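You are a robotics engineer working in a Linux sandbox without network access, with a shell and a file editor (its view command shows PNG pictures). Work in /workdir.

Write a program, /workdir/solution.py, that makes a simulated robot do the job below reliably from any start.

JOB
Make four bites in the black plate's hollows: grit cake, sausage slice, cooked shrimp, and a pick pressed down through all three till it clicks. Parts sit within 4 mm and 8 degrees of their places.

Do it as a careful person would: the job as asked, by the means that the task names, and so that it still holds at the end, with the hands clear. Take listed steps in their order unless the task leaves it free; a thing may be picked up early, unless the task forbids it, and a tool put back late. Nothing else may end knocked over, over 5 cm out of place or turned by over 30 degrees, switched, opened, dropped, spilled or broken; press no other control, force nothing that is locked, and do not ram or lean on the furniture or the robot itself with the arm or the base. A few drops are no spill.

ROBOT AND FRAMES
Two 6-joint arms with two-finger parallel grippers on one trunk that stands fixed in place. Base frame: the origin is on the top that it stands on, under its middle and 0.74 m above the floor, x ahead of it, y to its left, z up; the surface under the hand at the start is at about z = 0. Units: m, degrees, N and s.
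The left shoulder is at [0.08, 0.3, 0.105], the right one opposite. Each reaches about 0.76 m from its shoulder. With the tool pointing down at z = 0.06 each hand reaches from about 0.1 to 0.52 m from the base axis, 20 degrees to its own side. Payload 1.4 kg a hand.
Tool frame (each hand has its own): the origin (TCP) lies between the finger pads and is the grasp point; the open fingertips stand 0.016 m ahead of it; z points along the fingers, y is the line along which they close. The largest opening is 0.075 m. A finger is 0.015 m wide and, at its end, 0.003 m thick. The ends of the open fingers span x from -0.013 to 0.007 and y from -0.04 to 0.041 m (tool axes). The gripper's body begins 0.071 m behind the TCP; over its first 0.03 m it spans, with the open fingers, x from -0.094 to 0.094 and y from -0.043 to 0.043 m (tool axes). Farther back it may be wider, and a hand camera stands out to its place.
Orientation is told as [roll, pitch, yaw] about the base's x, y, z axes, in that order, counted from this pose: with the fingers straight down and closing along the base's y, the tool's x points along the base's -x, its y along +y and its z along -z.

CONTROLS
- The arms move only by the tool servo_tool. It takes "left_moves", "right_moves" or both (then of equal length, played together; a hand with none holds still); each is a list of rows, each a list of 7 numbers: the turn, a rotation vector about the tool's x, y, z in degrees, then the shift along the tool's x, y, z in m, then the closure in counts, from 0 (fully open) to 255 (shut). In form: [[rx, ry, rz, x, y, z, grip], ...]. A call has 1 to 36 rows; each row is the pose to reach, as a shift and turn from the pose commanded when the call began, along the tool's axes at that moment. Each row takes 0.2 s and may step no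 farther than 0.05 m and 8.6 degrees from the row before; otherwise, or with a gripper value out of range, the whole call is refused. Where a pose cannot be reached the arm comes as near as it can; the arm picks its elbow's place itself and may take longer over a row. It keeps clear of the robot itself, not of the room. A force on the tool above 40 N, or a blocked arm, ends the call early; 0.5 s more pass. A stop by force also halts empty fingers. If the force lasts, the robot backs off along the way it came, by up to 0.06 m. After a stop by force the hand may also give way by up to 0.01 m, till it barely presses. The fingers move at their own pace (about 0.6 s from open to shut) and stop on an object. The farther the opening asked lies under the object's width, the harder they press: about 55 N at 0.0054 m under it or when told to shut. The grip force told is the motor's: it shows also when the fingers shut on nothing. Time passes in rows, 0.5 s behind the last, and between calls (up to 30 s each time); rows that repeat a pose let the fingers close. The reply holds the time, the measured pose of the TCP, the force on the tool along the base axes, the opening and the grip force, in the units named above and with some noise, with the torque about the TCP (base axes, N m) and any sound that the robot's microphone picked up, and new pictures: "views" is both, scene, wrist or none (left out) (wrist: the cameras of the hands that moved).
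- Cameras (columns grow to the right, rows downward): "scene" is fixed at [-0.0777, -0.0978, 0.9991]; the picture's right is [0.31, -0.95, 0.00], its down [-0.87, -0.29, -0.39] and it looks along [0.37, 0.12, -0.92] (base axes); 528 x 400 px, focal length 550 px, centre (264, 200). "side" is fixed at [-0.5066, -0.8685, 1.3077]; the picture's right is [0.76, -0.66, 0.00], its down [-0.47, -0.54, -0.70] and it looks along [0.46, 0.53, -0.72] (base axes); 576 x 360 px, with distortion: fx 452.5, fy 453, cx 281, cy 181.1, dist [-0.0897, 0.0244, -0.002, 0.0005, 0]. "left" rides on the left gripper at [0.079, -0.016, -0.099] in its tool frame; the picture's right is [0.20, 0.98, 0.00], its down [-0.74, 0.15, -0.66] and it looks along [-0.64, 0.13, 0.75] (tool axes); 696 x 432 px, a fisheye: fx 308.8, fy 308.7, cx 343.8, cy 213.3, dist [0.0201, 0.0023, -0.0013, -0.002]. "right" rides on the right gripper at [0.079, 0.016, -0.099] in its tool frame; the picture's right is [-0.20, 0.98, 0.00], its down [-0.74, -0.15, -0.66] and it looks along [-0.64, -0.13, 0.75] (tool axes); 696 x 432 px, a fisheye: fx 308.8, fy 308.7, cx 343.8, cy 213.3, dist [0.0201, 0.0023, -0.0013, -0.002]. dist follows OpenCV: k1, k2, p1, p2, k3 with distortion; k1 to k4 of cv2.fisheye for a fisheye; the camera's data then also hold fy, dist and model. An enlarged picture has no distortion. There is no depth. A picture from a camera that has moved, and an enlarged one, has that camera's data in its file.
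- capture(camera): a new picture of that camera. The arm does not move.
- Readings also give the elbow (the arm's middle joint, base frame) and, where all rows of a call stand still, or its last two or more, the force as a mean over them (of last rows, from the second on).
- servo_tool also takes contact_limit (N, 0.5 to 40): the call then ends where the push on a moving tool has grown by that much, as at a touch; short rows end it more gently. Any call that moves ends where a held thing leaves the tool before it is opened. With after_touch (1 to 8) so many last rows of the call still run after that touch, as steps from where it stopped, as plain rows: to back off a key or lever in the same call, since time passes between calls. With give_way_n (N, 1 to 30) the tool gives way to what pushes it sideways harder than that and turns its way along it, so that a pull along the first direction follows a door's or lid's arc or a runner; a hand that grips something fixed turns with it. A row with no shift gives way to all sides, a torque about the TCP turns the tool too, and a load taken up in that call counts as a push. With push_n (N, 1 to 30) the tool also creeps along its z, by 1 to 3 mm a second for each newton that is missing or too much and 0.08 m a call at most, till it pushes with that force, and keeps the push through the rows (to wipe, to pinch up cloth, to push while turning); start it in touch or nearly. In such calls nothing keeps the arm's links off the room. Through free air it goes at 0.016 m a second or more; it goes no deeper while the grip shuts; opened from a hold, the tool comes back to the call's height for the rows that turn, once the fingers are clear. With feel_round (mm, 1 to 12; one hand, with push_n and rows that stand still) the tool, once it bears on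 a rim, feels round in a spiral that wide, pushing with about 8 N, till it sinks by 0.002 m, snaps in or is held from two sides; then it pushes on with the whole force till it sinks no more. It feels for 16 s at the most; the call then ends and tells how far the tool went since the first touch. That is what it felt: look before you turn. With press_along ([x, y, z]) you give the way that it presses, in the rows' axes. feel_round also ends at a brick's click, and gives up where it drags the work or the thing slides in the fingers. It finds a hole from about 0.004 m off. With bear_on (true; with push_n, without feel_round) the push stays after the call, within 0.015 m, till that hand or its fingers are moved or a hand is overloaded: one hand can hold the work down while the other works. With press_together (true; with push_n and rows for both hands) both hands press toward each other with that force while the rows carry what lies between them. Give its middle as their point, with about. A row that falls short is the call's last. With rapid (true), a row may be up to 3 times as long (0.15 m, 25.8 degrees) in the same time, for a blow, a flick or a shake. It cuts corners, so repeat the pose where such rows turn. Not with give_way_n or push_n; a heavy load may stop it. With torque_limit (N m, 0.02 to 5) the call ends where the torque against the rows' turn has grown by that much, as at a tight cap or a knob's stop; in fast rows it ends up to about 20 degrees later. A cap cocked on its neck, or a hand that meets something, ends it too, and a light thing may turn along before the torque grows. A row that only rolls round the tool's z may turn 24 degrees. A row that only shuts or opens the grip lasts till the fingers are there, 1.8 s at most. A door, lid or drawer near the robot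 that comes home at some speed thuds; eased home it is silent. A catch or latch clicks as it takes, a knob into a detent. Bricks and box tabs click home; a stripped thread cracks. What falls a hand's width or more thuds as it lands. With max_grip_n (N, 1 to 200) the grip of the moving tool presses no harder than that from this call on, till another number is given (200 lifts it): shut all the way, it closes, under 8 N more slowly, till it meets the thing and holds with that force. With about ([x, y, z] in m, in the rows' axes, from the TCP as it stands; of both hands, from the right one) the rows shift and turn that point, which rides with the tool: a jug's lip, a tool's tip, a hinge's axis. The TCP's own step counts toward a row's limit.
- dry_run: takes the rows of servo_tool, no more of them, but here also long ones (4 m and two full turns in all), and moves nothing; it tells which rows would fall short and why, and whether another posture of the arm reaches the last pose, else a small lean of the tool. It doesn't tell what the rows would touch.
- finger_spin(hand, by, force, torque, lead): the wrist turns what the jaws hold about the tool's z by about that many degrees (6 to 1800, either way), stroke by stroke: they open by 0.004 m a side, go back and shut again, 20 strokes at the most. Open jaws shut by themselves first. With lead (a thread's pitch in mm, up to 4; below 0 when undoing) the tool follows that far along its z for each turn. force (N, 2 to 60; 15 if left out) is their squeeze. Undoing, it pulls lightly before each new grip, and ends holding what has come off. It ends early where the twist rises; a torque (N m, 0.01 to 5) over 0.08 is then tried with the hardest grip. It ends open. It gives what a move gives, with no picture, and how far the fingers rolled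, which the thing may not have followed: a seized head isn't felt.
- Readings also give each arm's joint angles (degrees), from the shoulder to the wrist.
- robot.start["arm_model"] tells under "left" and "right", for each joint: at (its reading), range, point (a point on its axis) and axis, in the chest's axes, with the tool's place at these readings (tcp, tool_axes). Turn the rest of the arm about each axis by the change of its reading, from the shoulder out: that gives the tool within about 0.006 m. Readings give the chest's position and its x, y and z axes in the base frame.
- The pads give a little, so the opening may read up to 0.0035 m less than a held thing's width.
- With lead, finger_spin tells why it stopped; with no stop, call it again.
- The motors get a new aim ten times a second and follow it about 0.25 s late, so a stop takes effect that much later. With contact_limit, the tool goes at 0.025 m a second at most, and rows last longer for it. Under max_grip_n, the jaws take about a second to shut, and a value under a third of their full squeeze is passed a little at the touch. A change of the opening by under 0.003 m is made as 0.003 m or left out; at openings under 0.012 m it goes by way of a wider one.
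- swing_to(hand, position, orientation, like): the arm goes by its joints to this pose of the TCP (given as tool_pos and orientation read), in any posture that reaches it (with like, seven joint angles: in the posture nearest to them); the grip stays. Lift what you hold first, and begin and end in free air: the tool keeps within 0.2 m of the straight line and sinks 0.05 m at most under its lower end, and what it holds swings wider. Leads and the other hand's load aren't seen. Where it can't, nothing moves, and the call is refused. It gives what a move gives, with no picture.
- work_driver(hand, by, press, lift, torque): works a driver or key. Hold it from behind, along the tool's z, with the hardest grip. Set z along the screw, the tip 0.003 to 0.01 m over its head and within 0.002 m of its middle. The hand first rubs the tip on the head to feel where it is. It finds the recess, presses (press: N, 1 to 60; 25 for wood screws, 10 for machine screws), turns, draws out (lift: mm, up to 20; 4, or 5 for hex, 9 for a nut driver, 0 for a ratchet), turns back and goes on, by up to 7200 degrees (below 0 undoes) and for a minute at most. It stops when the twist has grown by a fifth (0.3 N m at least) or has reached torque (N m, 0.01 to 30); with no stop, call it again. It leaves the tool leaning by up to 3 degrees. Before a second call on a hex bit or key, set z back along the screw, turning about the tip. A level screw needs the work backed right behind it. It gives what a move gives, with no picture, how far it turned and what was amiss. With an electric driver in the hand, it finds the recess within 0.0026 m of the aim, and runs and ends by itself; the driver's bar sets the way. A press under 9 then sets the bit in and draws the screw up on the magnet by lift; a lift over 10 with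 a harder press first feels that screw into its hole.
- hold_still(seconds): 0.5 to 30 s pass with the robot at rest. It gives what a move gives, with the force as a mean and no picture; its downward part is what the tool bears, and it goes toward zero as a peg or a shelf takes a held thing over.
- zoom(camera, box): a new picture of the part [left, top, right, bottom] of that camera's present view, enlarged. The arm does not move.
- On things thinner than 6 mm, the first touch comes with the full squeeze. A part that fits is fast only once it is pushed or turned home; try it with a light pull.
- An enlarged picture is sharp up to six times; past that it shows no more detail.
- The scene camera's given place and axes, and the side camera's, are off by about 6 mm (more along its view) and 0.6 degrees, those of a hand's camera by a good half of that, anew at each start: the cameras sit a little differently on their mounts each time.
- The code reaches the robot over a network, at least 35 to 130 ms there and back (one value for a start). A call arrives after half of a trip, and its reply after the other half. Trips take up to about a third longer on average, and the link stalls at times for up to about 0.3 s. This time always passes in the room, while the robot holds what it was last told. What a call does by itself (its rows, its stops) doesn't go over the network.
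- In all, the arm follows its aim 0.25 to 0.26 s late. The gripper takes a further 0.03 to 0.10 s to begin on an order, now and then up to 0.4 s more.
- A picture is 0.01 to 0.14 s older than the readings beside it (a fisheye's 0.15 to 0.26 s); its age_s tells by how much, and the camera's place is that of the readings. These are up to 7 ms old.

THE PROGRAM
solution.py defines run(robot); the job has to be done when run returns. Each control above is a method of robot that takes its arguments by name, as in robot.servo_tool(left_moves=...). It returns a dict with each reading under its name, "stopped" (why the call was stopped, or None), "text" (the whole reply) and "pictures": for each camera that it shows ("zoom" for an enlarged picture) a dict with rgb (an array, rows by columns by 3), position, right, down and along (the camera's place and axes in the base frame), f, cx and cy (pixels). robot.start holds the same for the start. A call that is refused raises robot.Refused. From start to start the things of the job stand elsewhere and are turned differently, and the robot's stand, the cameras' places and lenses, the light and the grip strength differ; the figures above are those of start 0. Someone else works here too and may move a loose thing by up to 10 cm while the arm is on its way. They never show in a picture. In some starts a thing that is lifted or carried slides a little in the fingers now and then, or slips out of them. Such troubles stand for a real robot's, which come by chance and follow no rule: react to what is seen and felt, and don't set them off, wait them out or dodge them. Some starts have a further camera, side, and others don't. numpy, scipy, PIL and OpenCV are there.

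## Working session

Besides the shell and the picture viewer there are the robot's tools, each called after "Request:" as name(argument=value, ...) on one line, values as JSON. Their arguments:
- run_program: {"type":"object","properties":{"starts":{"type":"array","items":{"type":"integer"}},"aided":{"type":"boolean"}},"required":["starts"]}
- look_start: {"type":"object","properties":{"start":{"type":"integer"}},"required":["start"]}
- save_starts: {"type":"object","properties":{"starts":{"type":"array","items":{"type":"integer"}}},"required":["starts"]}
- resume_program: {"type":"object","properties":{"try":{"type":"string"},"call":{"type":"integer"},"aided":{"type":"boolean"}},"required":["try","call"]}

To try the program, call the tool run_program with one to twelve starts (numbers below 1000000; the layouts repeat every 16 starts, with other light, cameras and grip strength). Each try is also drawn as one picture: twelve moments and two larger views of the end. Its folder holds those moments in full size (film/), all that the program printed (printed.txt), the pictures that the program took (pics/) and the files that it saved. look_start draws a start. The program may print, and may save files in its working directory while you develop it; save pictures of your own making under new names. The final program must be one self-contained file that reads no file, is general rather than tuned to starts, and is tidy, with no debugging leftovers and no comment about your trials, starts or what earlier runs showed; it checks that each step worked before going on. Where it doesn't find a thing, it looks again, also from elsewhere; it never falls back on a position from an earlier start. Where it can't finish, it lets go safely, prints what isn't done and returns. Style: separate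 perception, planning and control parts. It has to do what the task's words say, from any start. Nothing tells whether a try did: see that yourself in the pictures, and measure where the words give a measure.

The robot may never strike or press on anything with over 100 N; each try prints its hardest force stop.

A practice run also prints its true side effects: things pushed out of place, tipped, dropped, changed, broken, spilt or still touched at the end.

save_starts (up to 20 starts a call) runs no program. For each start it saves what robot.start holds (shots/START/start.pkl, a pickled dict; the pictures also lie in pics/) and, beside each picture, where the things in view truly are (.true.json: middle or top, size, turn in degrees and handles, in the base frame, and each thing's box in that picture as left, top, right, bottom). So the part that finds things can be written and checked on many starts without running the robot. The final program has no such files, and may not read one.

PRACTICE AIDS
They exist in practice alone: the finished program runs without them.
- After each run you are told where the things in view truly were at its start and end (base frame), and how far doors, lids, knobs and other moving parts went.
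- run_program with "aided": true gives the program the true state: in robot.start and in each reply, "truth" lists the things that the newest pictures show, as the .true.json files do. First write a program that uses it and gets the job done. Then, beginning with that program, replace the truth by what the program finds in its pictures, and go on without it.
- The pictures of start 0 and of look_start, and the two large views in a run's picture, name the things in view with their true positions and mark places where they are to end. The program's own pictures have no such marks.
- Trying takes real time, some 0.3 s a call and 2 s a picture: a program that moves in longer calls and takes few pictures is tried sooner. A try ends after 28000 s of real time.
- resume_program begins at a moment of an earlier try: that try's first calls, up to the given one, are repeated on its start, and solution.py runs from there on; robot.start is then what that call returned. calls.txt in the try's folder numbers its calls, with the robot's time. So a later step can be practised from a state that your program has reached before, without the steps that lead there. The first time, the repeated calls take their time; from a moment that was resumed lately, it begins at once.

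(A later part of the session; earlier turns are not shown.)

```bash
cd /workdir && cp -r src tmp/src_ctx16a && dev/build.sh dev/log.py dev/trace.py && wc -l solution.py src/* && cat src/c2_room.py src/c3_world.py
```

```text
  1952 solution.py
    47 src/a2_things.py
   111 src/a_geometry.py
   112 src/b0_shapes.py
   133 src/b1_view.py
    74 src/b2_find.py
    68 src/b3_fit.py
    57 src/b4_calibrate.py
    46 src/b5_measure.py
    97 src/c1_kinematics.py
   148 src/c2_room.py
   136 src/c3_world.py
   135 src/c4_moves.py
   260 src/d1_arm.py
   422 src/d2_job.py
  3798 total


Prism = namedtuple("Prism", "pose half corner")

# Balls that stand in for the left hand: x, y, z in tool axes, radius, wanted clearance. A finger's y counts from its pad.
FINGER_BALLS = np.array([
    [0.004, 0.002, 0.014, 0.002, 0.002], [-0.005, 0.002, 0.014, 0.002, 0.002], [0.003, 0.004, 0.003, 0.004, 0.008],
    [-0.016, 0.004, 0.002, 0.004, 0.008], [0.0, 0.006, -0.018, 0.007, 0.015], [-0.03, 0.006, -0.02, 0.007, 0.015],
    [-0.005, 0.012, -0.04, 0.012, 0.02], [-0.028, 0.011, -0.04, 0.011, 0.02], [-0.05, 0.01, -0.04, 0.011, 0.02],
    [-0.01, 0.026, -0.065, 0.018, 0.025], [-0.044, 0.026, -0.065, 0.018, 0.025], [-0.078, 0.026, -0.065, 0.018, 0.025],
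    [-0.078, 0.004, -0.064, 0.016, 0.025]])
BODY_BALLS = np.array([
    [-0.044, 0, -0.09, 0.048, 0.025], [-0.044, 0, -0.14, 0.035, 0.025], [-0.044, 0, -0.18, 0.04, 0.025],
    [0.015, 0, -0.115, 0.015, 0.025], [0.05, -0.005, -0.11, 0.016, 0.025], [0.088, -0.016, -0.108, 0.02, 0.025]])
CLUTTER_HEIGHT = 0.16
LEAST_ROOM = 0.2
JOINT_MARGIN = 3 * DEG


def block(pose, length, width, height, corner=0.0):
    """A box with rounded upright edges that stands on pose."""
    return Prism(pose @ frame([0, 0, height / 2]), np.array([length, width, height]) / 2, corner)


def post(pose, radius, height):
    return block(pose, 2 * radius, 2 * radius, height, radius)


def upright_distance(flat, upright):
    return np.hypot(np.maximum(flat, 0), np.maximum(upright, 0)) + np.minimum(np.maximum(flat, upright), 0)


def robot_prisms(arms, own=None):
    """The mast, both arms' feet and, but for the one that moves, the arms as they are parked."""
    feet = [level(apply(arm.stand, arm.base) * [1, 1, 0]) for arm in arms]
    mast = level(np.mean([origin(foot) - arm.base for arm, foot in zip(arms, feet)], axis=0))
    prisms = [post(mast, 0.055, 0.05), post(mast, 0.04, 0.11), post(mast @ frame(axes=turn([0, -15 * DEG, 0])), 0.03, 0.8)]
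    for arm, foot in zip(arms, feet):
        prisms += [block(foot, 0.06, 0.172, 0.052), post(foot, 0.04, 0.11)]
        if arm is not own:
            prisms += [post(shifted(foot, 0.05 * UP), 0.055, 0.1), post(shifted(foot, 0.15 * UP), 0.11, 0.3)]
    return prisms


def prism_distance(prisms, points):
    """From points to the nearest prism."""
    nearest = np.inf
    for pose, half, corner in prisms:
        beyond = abs(apply(inverse(pose), points)) - half
        flat = upright_distance(beyond[..., 0] + corner, beyond[..., 1] + corner) - corner
        nearest = np.minimum(nearest, upright_distance(flat, beyond[..., 2]))
    return nearest


class Space:
    """What one arm must keep clear of.

    clutter is a top view of the distance to things that are no part of the job; shunned are postures that went badly.
    """

    def __init__(self, kinematics, prisms, clutter=None, shunned=()):
        self.kinematics, self.prisms, self.clutter, self.shunned = kinematics, prisms, clutter, shunned

    def balls(self, angles, opening, load):
        """Centres for each posture, radii and wanted clearances; then shoulder and elbow."""
        tool, joints, outward = self.kinematics.chain(self.kinematics.true(angles))
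        finger = FINGER_BALLS + [0, opening / 2, 0, 0, 0]
        body = BODY_BALLS * [1, np.sign(self.kinematics.base[1]), 1, 1, 1]
        hand = np.vstack([finger, finger * [1, -1, 1, 1, 1], body, *load])
        _, elbow, fore, wrist = joints
        arm = np.stack([wrist + 0.062 * outward, fore, *np.linspace(fore, elbow, 5)[1:]], -2)
        sizes = np.vstack([hand[:, 3:], np.tile([0.043, 0.025], (arm.shape[-2], 1))])
        centres = apply(self.kinematics.stand, np.concatenate([apply(tool, hand[:, :3]), arm], -2))
        return centres, sizes[:, 0], sizes[:, 1], apply(self.kinematics.stand, joints[:2])

    def rate(self, angles, opening, load=(), wariness=1):
        """For each posture the room at its tightest spot (1 is ample) and a cost for being near things and clutter."""
        room, cost = np.full(len(angles), -1.0), np.full(len(angles), np.inf)
        within = self.kinematics.margin(angles) > JOINT_MARGIN
        if within.any():
            centres, radii, wanted, (shoulder, elbow) = self.balls(angles[within], opening, load)
            distance = np.minimum(prism_distance(self.prisms, centres), centres[..., 2])
            upper, from_shoulder = (elbow - shoulder)[:, None], centres[:, :-4] - shoulder[:, None]
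            share = np.clip(np.sum(from_shoulder * upper, -1) / np.sum(upper ** 2, -1), 0, 1)
            to_upper_arm = np.linalg.norm(from_shoulder - share[..., None] * upper, axis=-1) - 0.037
            distance[:, :-4] = np.minimum(distance[:, :-4], to_upper_arm)
            room[within] = ((distance - radii) / wanted).min(-1)
            cost[within] = 4 * np.clip(1 - room[within], 0, None) ** 2
            if self.clutter is not None:
                aside = sample(self.clutter, TopView.cells(centres), 1.0)
                free = upright_distance(aside, centres[..., 2] - CLUTTER_HEIGHT) - radii
                cost[within] += wariness * np.clip((0.02 - free.min(-1)) / 0.05, 0, 2)
        return room, cost


def parked(kinematics):
    """The arm folded up high and turned to its own side."""
    return np.array([100 * np.sign(kinematics.base[1]), -20, 90, 70, 0, 0]) * DEG


def lookout(kinematics, azimuth):
    """A posture from which the hand's camera looks down on the table; azimuth counts towards the arm's own side."""
    side = np.sign(kinematics.base[1])
    return np.array([azimuth * side, -20 * DEG, 95 * DEG, 95 * DEG, 0, 90 * DEG * side])


def raised(kinematics, angles, height):
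    """A posture with the tool higher up, leaning outward as far as the joints ask."""
    tool = kinematics.tool(angles)
    _, across = kinematics.bearings(angles[0])
    steps = np.array([np.r_[height * UP, -lean * DEG * across] for lean in range(0, 60, 5)])
    postures = kinematics.solve(nudged(tool, steps))
    return postures[kinematics.margin(postures) > 2 * JOINT_MARGIN][:1]


def plan_route(space, start, goal, opening, load, barred_leg):
    """Postures that lead from start to goal by straight lines in the joints, or None.

    barred_leg tells the first leg of a route that the robot itself would not allow, if any.
    """
    kinematics = space.kinematics
    ends = np.array([start, goal])
    postures = [ends] + [raised(kinematics, end, height) for end in ends for height in (0.035, 0.07, 0.13)]
    postures += [[[azimuth, -15 * DEG, elbow * DEG, 70 * DEG, 0, roll]] for elbow in (85, 105)
                 for azimuth, roll in (*ends[:, [0, 5]], ends[:, [0, 5]].mean(0))]
    postures = np.vstack(postures)
    least = min(LEAST_ROOM, space.rate(ends, opening, load)[0].clip(-0.9).min() - 0.05)
    costs = np.zeros((len(postures),) * 2)
    for first, second in itertools.combinations(range(len(postures)), 2):
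        span = np.linalg.norm((postures[second] - postures[first]) * [1, 1, 1, 0.6, 0.5, 0.4])
        line = np.linspace(postures[first], postures[second], 4 + int(span / 0.06))[1:-1]
        room, cost = space.rate(line, opening, load, wariness=4)
        if room.min() > least:
            costs[first, second] = 0.1 + span + cost.max() + cost.mean()
        if second == 1 and room.min() > 1 and cost.max() == 0 and barred_leg(ends) is None:
            return ends
    for _ in range(20):
        _, before = dijkstra(costs, directed=False, indices=1, return_predecessors=True)
        if before[0] < 0:
            break
        route = [0]
        while route[-1] != 1:
            route.append(before[route[-1]])
        leg = barred_leg(postures[route])
        if leg is None:
            return postures[route]
        costs[tuple(sorted(route[leg:leg + 2]))] = 0
    return None


class World:
    """What is known of the table, in the scene camera's reckoning. A bite's parts have their poses in its hollow's frame."""

    def __init__(self, arms):
        self.arms = arms
        self.plate, self.card, self.clutter = None, None, None
        self.loose, self.stands, self.spots = [], [], []
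        self.bites = [[] for _ in HOLLOWS]
        self.shunned = {arm: [] for arm in arms}
        self.retakes = Counter()

    def site(self, hollow):
        return self.plate @ frame(HOLLOWS[hollow])

    def stack(self, hollow):
        return [Part(part.kind, self.site(hollow) @ part.pose) for part in self.bites[hollow]]

    def placed(self):
        return [part for hollow in range(len(HOLLOWS)) for part in self.stack(hollow)]

    def lacking(self, kind):
        return [hollow for hollow, bite in enumerate(self.bites) if len(bite) <= KINDS.index(kind)]

    def short_of(self, kind):
        return sum(part.kind is kind for part in self.loose) < len(self.lacking(kind))

    def next_step(self):
        """The kind of part that the card asks for next and the hollows that it may go to; None when all is done."""
        for kind, hollows in STEPS:
            waiting = [hollow for hollow in self.lacking(kind) if hollow in hollows]
            if waiting:
                return kind, waiting
        return None

    def beyond_plate(self, points):
        local = apply(inverse(self.plate), points)
        return rounded_box(local[..., 0], local[..., 1], *PLATE_SIZE[:2] / 2, PLATE_CORNER)

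    def on_plate(self, part):
        return self.beyond_plate(origin(part.pose)) < 0.7 * part.kind.radius

    def ground(self, points, kind):
        """The height of what a part of this kind would lie on at these points; minus infinity for the table."""
        spots = frame(points)
        in_hollow = np.min([apart(spots, self.site(hollow)) for hollow in range(len(HOLLOWS))], axis=0) < HOLLOW_RADIUS
        heights = np.where(self.beyond_plate(points) < 0, origin(self.plate)[2] + np.where(in_hollow, CAKE.seat, PLATE_SIZE[2]), -np.inf)
        for part in self.placed() + self.loose:
            if KINDS.index(part.kind) < KINDS.index(kind):
                heights = np.where(apart(spots, part.pose) < part.kind.radius, np.maximum(heights, origin(part.pose)[2] + part.kind.height), heights)
        return heights

    def laid(self, part, eye):
        """The pose of a part that was seen from eye, moved along that line of sight until it lies on something."""
        kind, top = part.kind, apply(part.pose, part.kind.height * UP)
        underside = np.vstack([ring(share * kind.radius, 0, 24) for share in (0.3, 0.6, 0.92)])

        def at(height, slope=(0, 0)):
            place = top + (top - eye) * (height + kind.height - top[2]) / (top - eye)[2]
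            return frame(place, turn([slope[1], -slope[0], 0])) @ level(-kind.height * UP, heading(part.pose))

        for height in np.arange(0.045, 0.002, -0.001):
            ground = self.ground(origin(at(height)) + underside, kind)
            if ground.max() >= height:
                *slope, middle = linprog(UP, -(underside + UP), -ground.clip(0), bounds=[(-0.7, 0.7)] * 2 + [(0, None)]).x
                if middle >= height:
                    return at(min(middle, height + 0.001), slope)
        return at(np.clip(origin(part.pose)[2], -0.001, TRAY_FLOOR + 0.001))

    def strays(self):
        """The loose parts on the plate, topmost first."""
        return sorted(filter(self.on_plate, self.loose), key=lambda part: -origin(part.pose)[2])

    def move_plate(self, pose):
        for part in self.strays():
            part.pose = pose @ inverse(self.plate) @ part.pose
        self.plate = pose

    def accept(self, part, hollow):
        """A loose part that sits well becomes the top of that bite. Tells whether it did."""
        if not self.sits_well(part, hollow):
            return False
        self.loose.remove(part)
        self.bites[hollow].append(Part(part.kind, inverse(self.site(hollow)) @ part.pose))
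        return True

    def sits_well(self, part, hollow):
        """Whether a part lies safely within the job's limits, and so that a pick will pass. The margin shrinks with each retake."""
        goal, more = self.goal(part.kind, hollow), min(self.retakes[part.kind, hollow], 3)
        if part.kind in (CAKE, PICK):
            return apart(part.pose, goal) < 0.0027 + 0.0004 * more
        return apart(part.pose, self.site(hollow)) < 0.0027 + 0.0003 * more and apart(part.pose, goal) < 0.002 + 0.0005 * more and (
            part.kind is SAUSAGE or abs(wrap(heading(part.pose) - heading(goal))) < (5 + 0.7 * more) * DEG)

    def goal(self, kind, hollow):
        """A pick goes over the holes beneath it; a slice half way between the cake's hole and the hollow's middle."""
        holes = [origin(part.pose) for part in self.bites[hollow][:2]]
        marks = {PICK: holes, SAUSAGE: [*holes[:1], UP]}.get(kind) or [UP]
        return self.site(hollow) @ level([*np.mean(marks, axis=0)[:2], kind.seat], SHRIMP_TURN)

    def prisms(self, but=None, slack=0.003):
        """All things on the table but one, those that are less well known taken as wider by slack."""
        card = self.card @ frame(axes=turn([0, CARD_LEAN, 0])) @ frame([0.1, 0, 0])
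        prisms = [block(card, 0.2 + 2 * slack, CARD_WIDTH + 2 * slack, CARD_LENGTH),
                  block(self.card @ frame([WALL_BEHIND_CARD + 0.5, 0, 0]), 1, 3, 1),
                  block(self.plate, *PLATE_SIZE, PLATE_CORNER), *self.stands]
        prisms += [post(part.pose, part.kind.radius + slack, part.kind.height) for part in self.loose if part is not but]
        return prisms + [post(part.pose, part.kind.radius, part.kind.height) for part in self.placed()]

    def in_sight(self, part, eye):
        """Whether nothing of the parked robot stands between eye and a part."""
        return prism_distance(robot_prisms(self.arms), np.linspace(origin(part.pose), eye, 50)).min() > 0.04

    def behind_card(self, part, eye):
        """Whether the line of sight meets the recipe card, whose drawings look like parts."""
        return prism_distance(self.prisms(slack=0)[:1], np.linspace(origin(part.pose), eye, 50)).min() < 0

    def space(self, kinematics, but=None, slack=0.003):
        return Space(kinematics, self.prisms(but, slack) + robot_prisms(self.arms, kinematics), self.clutter, self.shunned[kinematics])

    def map_table(self, tops):
        """Notes the holder and tray, the clutter and the free spots from top views, of which the first is the newest."""
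        bare = tops[0].bare()
        self.stands = [stand for stand in self.stands if not sample(np.uint8(bare), TopView.cells(origin(stand.pose)[None]), 0)]
        for part in self.loose:
            foot = level(origin(part.pose) * [1, 1, 0])
            if part.kind in STANDS and not self.on_plate(part) and all(apart(foot, stand.pose) > 0.01 for stand in self.stands):
                self.stands.append(post(foot, *STANDS[part.kind]))
        distance = prism_distance(self.prisms() + robot_prisms(self.arms), tops[0].points)
        clear = np.uint8((distance < 0.045) | np.any([top.bare() for top in tops], axis=0) | ~np.any([top.seen for top in tops], axis=0))
        outside, inside = (cv2.distanceTransform(mask, cv2.DIST_L2, 5) for mask in (clear, 1 - clear))
        self.clutter = np.minimum(outside - inside, 1000) * TopView.STEP
        free = np.minimum(cv2.distanceTransform(np.uint8(bare), cv2.DIST_L2, 5) * TopView.STEP, distance)
        between_arms = (abs(tops[0].points[..., 1]) < 0.3) & (abs(tops[0].points[..., 0] - 0.25) < 0.2)
        self.spots = [origin(pose) for pose, _ in tops[0].peaks([free * between_arms], 0.04, 0.07)]
```

```bash
cd /workdir && cat src/c4_moves.py src/d1_arm.py
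```

```text
# The hand leans about the line along which it closes; in tight spots that line is canted a little as well.
LEANS, CANTS = DEG * np.transpose([(lean, 0) for lean in (-41, -35, -28, -20, -10, 0, 7, 15, 22, 29, 35, 40, 44, 48)]
                                  + [(lean, cant) for lean in (-35, 39, 44) for cant in (-6, 6)])
SPINS = np.arange(0, 360, 5) * DEG
SHRIMP_PINCH = 65 * DEG  # the line along which it is closed on best
PLAY_TO_TAKE, PLAY_TO_LEAVE = 0.0145, 0.01  # of the open fingers
MOST_DROP = 0.0025  # how high over its place a part may be let go
NO_WAY = 100.0

# An arm takes a part with the tool at grip, in the part's frame; it goes to a hollow, or first to a spot on the table.
Move = namedtuple("Move", "cost arm part grip hollow spot")


@functools.cache
def grips(kind):
    """The tool's poses on a part, for each lean and spin."""
    axes = turn(np.outer(SPINS, UP)) @ (turn(np.outer(CANTS, [1, 0, 0])) @ turn(np.outer(-LEANS, [0, 1, 0])))[:, None] @ FINGERS_DOWN
    lowest = (axes @ (FINGER * [1, 0, 1] - PAD_POINT).T)[..., 2, :].min(-1) - abs(CANTS[:, None]) * kind.width / 4
    return frame(np.multiply.outer(kind.clearance - lowest, UP) - axes @ PAD_POINT + SHRIMP_MIDDLE * (kind is SHRIMP), axes)


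@functools.cache
def grip_costs(kind):
    costs = ((LEANS[:, None] - kind.lean) / (30 * DEG)) ** 2 + (CANTS[:, None] / (4 * DEG)) ** 2 + 0 * SPINS
    if kind is PICK:
        costs[(CANTS != 0) | (LEANS > 36 * DEG)] = np.inf
    if kind is SHRIMP:
        askew = abs(wrap(2 * (SPINS + 90 * DEG - SHRIMP_PINCH))) / 2
        costs += np.where(askew < 26 * DEG, (askew / (25 * DEG)) ** 2, np.inf)
    return costs


def hover(tool, kind):
    """Above this pose of the tool, and so far on that the camera sees past a held part; a steeply leaning hand stays back."""
    ahead = unit(np.cross(tool[..., :3, 1], UP))
    lean = np.sum(ahead * tool[..., :3, 2], -1, keepdims=True)
    height = kind.lift - np.interp(lean, [0.5, 1], [0, 0.03])
    return shifted(tool, height * UP + np.interp(lean, [-1, 0.2, 0.5, 1], [0.072, 0, 0, -0.08]) * ahead)


def posture_costs(space, tools, kind, play, leeway=0.0):
    """What it costs to have the hand at these poses and above them: nearness to things and to the arm's limits."""
    total = 0
    for poses, leeway in ((tools, leeway), (hover(tools, kind), 2 * DEG)):
        angles = space.kinematics.solve(poses).reshape(-1, 6)
        room, cost = space.rate(angles, kind.width + play)
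        ease = np.minimum(space.kinematics.margin(angles) + leeway, 0.6 * np.nan_to_num(angles[:, 2] - 5 * DEG))
        cost += np.clip(1 - ease / (15 * DEG), 0, None) ** 2 + 0.5 * angles[:, 4] ** 2 + 0.02 * angles[:, 5] ** 2
        for other in space.shunned:
            nearness = np.sum((angles - other) ** 2, 1)
            cost += 1 / (1 + nearness / (15 * DEG) ** 2) + 3 * np.exp(-nearness / (7 * DEG) ** 2)
        total = total + np.where((room > LEAST_ROOM) & (ease > 5 * DEG), cost, np.inf)
    return total.reshape(tools.shape[:-2])


def best_grip(kind, taking, leaving):
    """The cheapest grip that serves at both ends, and its cost. A round part may be left at any spin."""
    costs = grip_costs(kind) + taking + (leaving if kind is SHRIMP else leaving.min(1, keepdims=True))
    return min(costs.min(), NO_WAY), grips(kind)[np.unravel_index(costs.argmin(), costs.shape)]


def choose_move(world, arms, parts, lacking, hollows, busy):
    """The next of these parts for one of these hollows, chosen so that all the lacking ones can be served."""
    kind, strays = parts[0].kind, [part for part in parts if world.on_plate(part)]
    moves = {}
    for arm in arms:
        space = world.space(arm.kinematics, *strays[:1])
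        leaving = [posture_costs(space, world.goal(kind, hollow) @ grips(kind), kind, PLAY_TO_LEAVE) for hollow in lacking]
        for row, part in enumerate(parts):
            taking = posture_costs(world.space(arm.kinematics, part), part.pose @ grips(kind), kind, PLAY_TO_TAKE)
            for column, hollow in enumerate(lacking):
                cost, grip = best_grip(kind, taking, leaving[column])
                if (row, column) not in moves or cost < moves[row, column].cost:
                    moves[row, column] = Move(cost, arm, part, grip, hollow, None)
    costs = np.array([moves[pair].cost for pair in sorted(moves)]).reshape(len(parts), len(lacking))
    paired = [moves[pair] for pair in zip(*linear_sum_assignment(costs))]
    return min((move for move in paired if move.hollow in hollows), default=None,
               key=lambda move: move.cost + (move.arm is not busy))


def choose_relay(world, arms, part, hollow):
    """The best move to a free spot from which the part can go on to its hollow."""
    kind, best = part.kind, Move(NO_WAY, None, part, None, None, None)
    spaces = [world.space(arm.kinematics, part) for arm in arms]

    def tables(pose, play):
        return [posture_costs(space, pose @ grips(kind), kind, play) for space in spaces]

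    taking, leaving = tables(part.pose, PLAY_TO_TAKE), tables(world.goal(kind, hollow), PLAY_TO_LEAVE)
    for spot in world.spots * (kind is not PICK) + [origin(part.pose)] * (not world.on_plate(part)):
        between = tables(level(spot), PLAY_TO_TAKE)
        for steps in range(0, len(SPINS), 4 if kind is SHRIMP else len(SPINS)):
            turned = np.roll(between, -steps, axis=2)
            onward = min(best_grip(kind, *ends)[0] for ends in zip(turned, leaving))
            for arm, *ends in zip(arms, taking, turned):
                cost, grip = best_grip(kind, *ends)
                if cost + onward < best.cost:
                    best = Move(cost + onward, arm, part, grip, None, level(spot, SPINS[steps]))
    return best


def choose_release(space, kind, goal, in_hand):
    """The spin of the goal that suits the arm best, if the part is round, and its cost."""
    spins = level([0, 0, 0], SPINS[:1] if kind is SHRIMP else SPINS)
    costs = posture_costs(space, shifted(goal, MOST_DROP * UP) @ spins @ inverse(in_hand), kind, PLAY_TO_LEAVE, 2 * DEG)
    return spins[costs.argmin()], costs.min()


def load_balls(kind, in_hand):
    """Balls that stand in for a held part."""
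    radius = min(kind.radius, kind.height / 2)
    heights = np.linspace(radius, kind.height - radius, int(np.ceil(kind.height / radius / 2)))
    centres = np.unique(np.vstack([ring(kind.radius - radius, height, 8) for height in heights]), axis=0)
    return [[*centre, radius, 0.012] for centre in apply(in_hand, centres)]


def calibration_postures(space, plate, count=7):
    """Postures, as unlike each other as may be, from which the hand's camera sees much of the plate."""
    kinematics, chance = space.kinematics, np.random.default_rng(0)
    along, distance, lean, side, spin = chance.uniform(
        [-0.12, 0.08, -10 * DEG, -20 * DEG, -90 * DEG], [0.12, 0.16, 30 * DEG, 20 * DEG, 90 * DEG], (400, 5)).T
    points = apply(plate, np.outer(along, [1, 0, 0]) + PLATE_SIZE[2] * UP)
    azimuth = np.arctan2(*(points - kinematics.base).T[1::-1])
    axes = Rotation.from_euler("ZYX", np.column_stack([azimuth, -lean, side])).as_matrix() @ turn(np.outer(spin, UP)) @ FINGERS_DOWN
    postures = kinematics.solve(frame(points - distance[:, None] * axes[:, :, 2], axes))
    postures = postures[(space.rate(postures, FULL_OPENING)[0] > 1) & (postures[:, 2] > 25 * DEG)]
    if len(postures) < count:
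        return postures
    scaled = postures / postures.std(0)
    chosen = [np.linalg.norm(scaled - scaled.mean(0), axis=1).argmin()]
    while len(chosen) < count:
        chosen.append(np.linalg.norm(scaled[:, None] - scaled[chosen], axis=2).min(1).argmax())
    return postures[sorted(chosen, key=lambda index: postures[index, 5])]


# ========================================================================================= control

BACKLASH = np.array([0.16, 0.04, 0.01, 0.03, 0.07, 0.04]) * DEG
FRICTION_LAG = np.array([0.24, 0.53, 0.55, 0.55, 0.48, 0.38]) * DEG + BACKLASH
STIFFNESS = np.array([80, 80, 80, 10, 10, 10])  # of the motors, in N m per radian
BENDING = SAG / 7  # that the readings do not show, per N m
RUN_UPS = np.array(list(itertools.product(*[[-1.9, -1.2, -0.7, 0.7, 1.2, 1.9]] * 5, [0.8]))) * DEG
ROW_SHIFT, ROW_TURN, MOST_ROWS = 0.04, 7 * DEG, 36
SHUT = 255
GRIP_STEP = 0.003  # the least that the opening can change by
RUN_IN = 0.0013  # from so much wider than firm food, one step holds it without a dent
FOOD_STIFFNESS = 2200  # in N/m
LEAST_HOLD, LIGHT_TOUCH, FIRM_GRIP, NO_LIMIT = 0.5, 0.9, 1.7, 200  # in N
HAND_BOX = [194, 4, 494, 304]  # the part of a hand's picture with the fingertips and what lies under them


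class Setback(Exception):
    """A step did not go as planned; a fresh look may mend it."""


class NoWay(Setback):
    """A move could not be made, but nothing has been upset; another choice may do."""


def closure_for(opening):
    return int(np.clip(np.round((1 - opening / FULL_OPENING) * SHUT), 0, SHUT))


class Arm:
    """Moves one arm by its joints, making up for their friction."""

    def __init__(self, robot, name):
        self.robot, self.name = robot, name
        self.kinematics = Kinematics(robot.start["arm_model"][name], robot.start["chest position"])
        self.way = np.zeros(6)  # that each joint last moved
        self.snapped = self.calibrated = False
        self.note(robot.start)
        self.mount = inverse(self.kinematics.forward(self.angles)) @ camera_pose(robot.start["pictures"][name])
        self.aim = None
        self.closure, self.limit = 0, NO_LIMIT
        self.lag = np.array([-FRICTION_LAG, FRICTION_LAG])

    def note(self, reply):
        axes = Rotation.from_euler("xyz", reply[f"{self.name}_orientation"], degrees=True).as_matrix() @ FINGERS_DOWN
        self.angles = self.kinematics.inverse(frame(reply[f"{self.name}_tool_pos"], axes)) - BACKLASH * self.way
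        self.opening = reply[f"{self.name}_opening"]
        self.squeeze = reply[f"{self.name}_grasp_force"]
        self.snapped |= any(sound in str(reply.get("heard")) for sound in ("snap", "click"))

    @property
    def tool(self):
        return self.kinematics.tool(self.angles)

    def take_aim(self):
        """Rows count from the commanded pose, which is unknown at the start and after a stop of either arm."""
        angles = np.clip(self.angles, self.kinematics.low + 2 * DEG, self.kinematics.high - 2 * DEG)
        pose = self.kinematics.forward(angles)
        orientation = Rotation.from_matrix(pose[:3, :3] @ FINGERS_DOWN).as_euler("xyz", degrees=True)
        try:
            self.note(self.robot.swing_to(hand=self.name, position=origin(pose).tolist(), orientation=orientation.tolist()))
        except self.robot.Refused:
            self.note(self.robot.hold_still(seconds=0.5))
        self.aim = angles

    def rows(self, aims):
        steps = inverse(self.kinematics.forward(self.aim)) @ self.kinematics.forward(aims)
        poses = np.hstack([unwound(turn_vector(steps)) / DEG, origin(steps)])
        return {f"{self.name}_moves": [[*pose, self.closure] for pose in poses.tolist()]}

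    def first_barred(self, postures):
        """The index of the first of these postures that the robot would not let the arm reach, if any."""
        if self.aim is None:
            self.take_aim()
        try:
            short = re.search(r"fall short: row (\d+)", self.robot.dry_run(**self.rows(postures))["text"])
        except self.robot.Refused:
            return 0
        return int(short[1]) - 1 if short else None

    def barred_leg(self, route):
        each = MOST_ROWS // (len(route) - 1)
        index = self.first_barred(np.vstack([np.linspace(*leg, each + 1)[1:] for leg in zip(route, route[1:])]))
        return None if index is None else index // each

    def may_go(self, tool):
        """Whether the robot lets the arm go to this pose, and a little nearer to its body."""
        out, across = self.kinematics.bearings(self.angles[0])
        postures = self.kinematics.solve(shifted(tool, 0.004 * np.array([across, -across, -out])))
        postures = postures[self.kinematics.margin(postures) > 2 * DEG]
        return len(postures) > 0 and self.first_barred(postures) is None

    def send(self, aims, **options):
        """One row for each posture, and more where the step is too long for one."""
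        aims = np.clip([self.aim, *aims], self.kinematics.low + 1.5 * DEG, self.kinematics.high - 1.5 * DEG)
        counts = 1 + (self.effort(aims) / 1.15).astype(int)
        aims = np.vstack([np.linspace(first, second, count + 1)[1:] for first, second, count in zip(aims, aims[1:], counts)])
        for batch in np.array_split(aims, 1 + (len(aims) - 1) // MOST_ROWS):
            try:
                reply = self.robot.servo_tool(**self.rows(batch), **options)
            except self.robot.Refused as refusal:
                self.aim = None
                raise Setback(f"the {self.name} arm's move was refused: {refusal}")
            self.note(reply)
            self.aim = batch[-1]
            if reply["stopped"] or "out of reach" in reply["text"]:
                self.aim = None
                raise Setback(f"the {self.name} arm stopped: {reply['stopped'] or 'out of reach'}")

    def effort(self, path):
        """How many rows each step of a path is worth."""
        poses = self.kinematics.forward(path)
        steps = difference(poses[1:], poses[:-1])
        return np.max([np.linalg.norm(steps[:, :3], axis=1) / ROW_SHIFT, np.linalg.norm(steps[:, 3:], axis=1) / ROW_TURN,
                       abs(np.diff(path, axis=0)).max(1) / ROW_TURN], axis=0)

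    def follow(self, path, still=0.12 * DEG):
        """Goes through postures; each joint that moves is led by its lag in that direction."""
        if self.aim is None:
            self.take_aim()
        aims, last = [self.aim], self.angles
        for angles in path:
            moving = (abs(angles - last) > still) | (np.sign(angles - last) == self.way)
            self.way, last = np.where(moving, np.sign(angles - last), self.way), np.where(moving, angles, last)
            aims.append(np.where(moving, angles + np.where(self.way > 0, self.lag[1], self.lag[0]), aims[-1]))
        self.send(aims[1:] + aims[-1:])

    def travel(self, route):
        """Along straight lines in the joints, gathering and losing speed gently."""
        fine = np.vstack([np.linspace(first, second, 40) for first, second in zip([self.angles, *route[1:-1]], route[1:])])
        marks = np.r_[0, np.cumsum(self.effort(fine) + 1e-9)]
        count = int(marks[-1]) + 3
        speeds = np.minimum(np.minimum(np.arange(1, count + 1), np.arange(count, 0, -1)), 3)
        stops = np.cumsum([*speeds, 0, 0]) / speeds.sum() * marks[-1]
        self.follow(np.column_stack([np.interp(stops, marks, column) for column in fine.T]))

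    def line(self, tool, step):
        """Postures on the straight way to a pose of the tool."""
        change = difference(tool, self.tool)
        count = 1 + int(max(np.linalg.norm(change[:3]) / step, np.linalg.norm(change[3:]) / (3 * DEG)))
        path = self.kinematics.solve(nudged(self.tool, np.outer(np.arange(1, count + 1) / count, change)))
        if self.kinematics.margin(path).min() < 0:
            raise Setback(f"the {self.name} arm cannot reach there")
        return path

    def slide(self, tool, step=0.012):
        self.follow(self.line(tool, step))

    def way_up(self, heights, slope):
        """Postures at these heights over the tool and away from the shoulder by slope, as far as the arm can go."""
        way = UP + slope * self.kinematics.bearings(self.angles[0])[0]
        path = self.kinematics.solve(shifted(self.tool, np.outer(heights, way)))
        path = path[np.logical_and.accumulate((self.kinematics.margin(path) > 2 * DEG) & (path[:, 2] > 10 * DEG))]
        return path[:self.first_barred(path)] if len(path) else path

    def rise(self, height):
        """Straight up; outward as well where that leads higher."""
        heights, paths = np.linspace(0, height, 2 + int(height / 0.008))[1:], []
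        for slope in (0, 0.5, 1.0):
            paths.append(self.way_up(heights, slope))
            if len(paths[-1]) == len(heights):
                break
        self.follow(max(paths, key=len))

    def settle(self, tool, point=(0, 0, 0), sideways=0.0007, upright=0.0015, tries=9, blocked=0.005):
        """Brings a point of the tool to its place from above with all joints sliding, which repeats well.

        Returns the miss. It asks less as its tries run out, and gives up where the tool twice stays higher than blocked.
        """
        goal, spot = self.line(tool, 1.0)[-1], frame(point)
        motion = difference(self.kinematics.tool(goal + 1e-5 * np.eye(6)) @ spot, self.kinematics.tool(goal) @ spot).T / 1e-5
        moves = RUN_UPS @ motion[:3].T
        run_up = RUN_UPS[np.argmin(np.linalg.norm(moves[:, :2], axis=1) + 0.3 * abs(moves[:, 2] - 0.007))]
        weights = 1 / np.array([0.0003] * 3 + [0.3 * DEG] * 3)
        gain = np.linalg.pinv(np.vstack([motion * weights[:, None], np.eye(6) / (0.15 * DEG)]))[:, :6] * weights
        sides, bounds = ((run_up < 0).astype(int), np.arange(6)), np.outer([0, 2.2], -np.sign(run_up) * FRICTION_LAG)
        miss = np.zeros(6)
        for attempt in range(tries):
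            lead_in = self.line(self.kinematics.tool(goal + run_up), 0.015)
            self.follow([*lead_in, *(goal + np.outer([1, 0.6, 0.3, 0.1, 0], run_up))])
            earlier, miss = miss, difference(tool @ spot, self.tool @ spot)
            if miss[2] > -blocked:
                self.lag[sides] = np.clip(self.lag[sides] + 0.5 * gain @ miss, *np.sort(bounds, axis=0))
            near = np.linalg.norm(miss[:2]) < sideways * (1 + (attempt / 5) ** 2) and abs(miss[2]) < upright
            if near or max(miss[2], earlier[2]) < -blocked:
                break
        return miss

    def press(self, tool, forces):
        """Presses straight down from this pose, harder step by step, until something clicks. Tells whether it did."""
        drift = np.zeros(6)
        for force in forces:
            drift[2] = difference(self.tool, tool)[2] - 0.001
            angles = self.kinematics.solve(nudged(tool, drift))
            torques = -force * self.kinematics.jacobian(angles)[2]
            bend, spring = torques * BENDING, torques / STIFFNESS
            aim = angles + bend + spring + np.clip(spring, -FRICTION_LAG, FRICTION_LAG)
            self.send(self.aim + np.outer([1 / 3, 2 / 3, 1, 1, 1], aim - self.aim))
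            if self.snapped:
                break
            drift += [0.6, 0.6, 0, 0.4, 0.4, 0.4] * difference(tool, self.kinematics.tool(self.angles - bend))
        self.send(np.linspace(self.aim, self.angles, 4)[1:])
        return self.snapped

    def snapshot(self):
        return Snapshot(self.robot.zoom(camera=self.name, box=HAND_BOX)["pictures"]["zoom"], self.angles, self.opening)

    def look(self):
        return hand_view(self.snapshot(), self.kinematics, self.mount)

    def set_fingers(self, opening, limit):
        if self.aim is None:
            self.take_aim()
        self.closure, self.limit = closure_for(opening), limit
        self.send([self.aim] * 3, max_grip_n=limit)

    def open(self, opening):
        """A limit on the grip stays until the fingers have let go."""
        if self.closure != closure_for(opening):
            self.set_fingers(opening, self.limit if self.closure == SHUT else NO_LIMIT)

    def let_go(self, width):
        """Fingers that cannot open stick in a hollow; they take hold again and open a little higher up."""
        asked = max(self.opening + 0.002, width) + PLAY_TO_LEAVE
        for _ in range(3):
            self.open(asked)
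            if self.opening > asked - GRIP_STEP:
                break
            self.close(self.opening - GRIP_STEP)
            self.rise(0.003)

    def close(self, opening, limit=NO_LIMIT):
        """The robot may take a soft part's give for its loss and stop, which does no harm here."""
        with contextlib.suppress(Setback):
            self.set_fingers(opening, limit)
        self.squeeze = np.mean([self.squeeze, self.robot.hold_still(seconds=0.5)[f"{self.name}_grasp_force"]])

    def pinch(self, width):
        """A step of the fingers from a touch would dent firm food, so they take a single one from just outside it."""
        self.close(width + RUN_IN)
        if self.squeeze < LIGHT_TOUCH and self.opening > width:
            self.close(self.opening - 0.8 * GRIP_STEP)

    def grasp(self, kind):
        """Closes on a part; while the hold is too light, anew from where the part was felt. Tells whether it is held."""
        width = kind.width
        for _ in range(7):
            if kind.force:
                self.close(0, kind.force)
            else:
                self.pinch(width)
            if self.squeeze > FIRM_GRIP or self.opening < 0.75 * kind.width:
                break
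            width = self.opening + self.squeeze / FOOD_STIFFNESS
            self.open(width + RUN_IN + 2 * GRIP_STEP)
        return self.holds(kind)

    def holds(self, kind):
        return self.squeeze > LEAST_HOLD and 0.75 < self.opening / kind.width < 1.1
```

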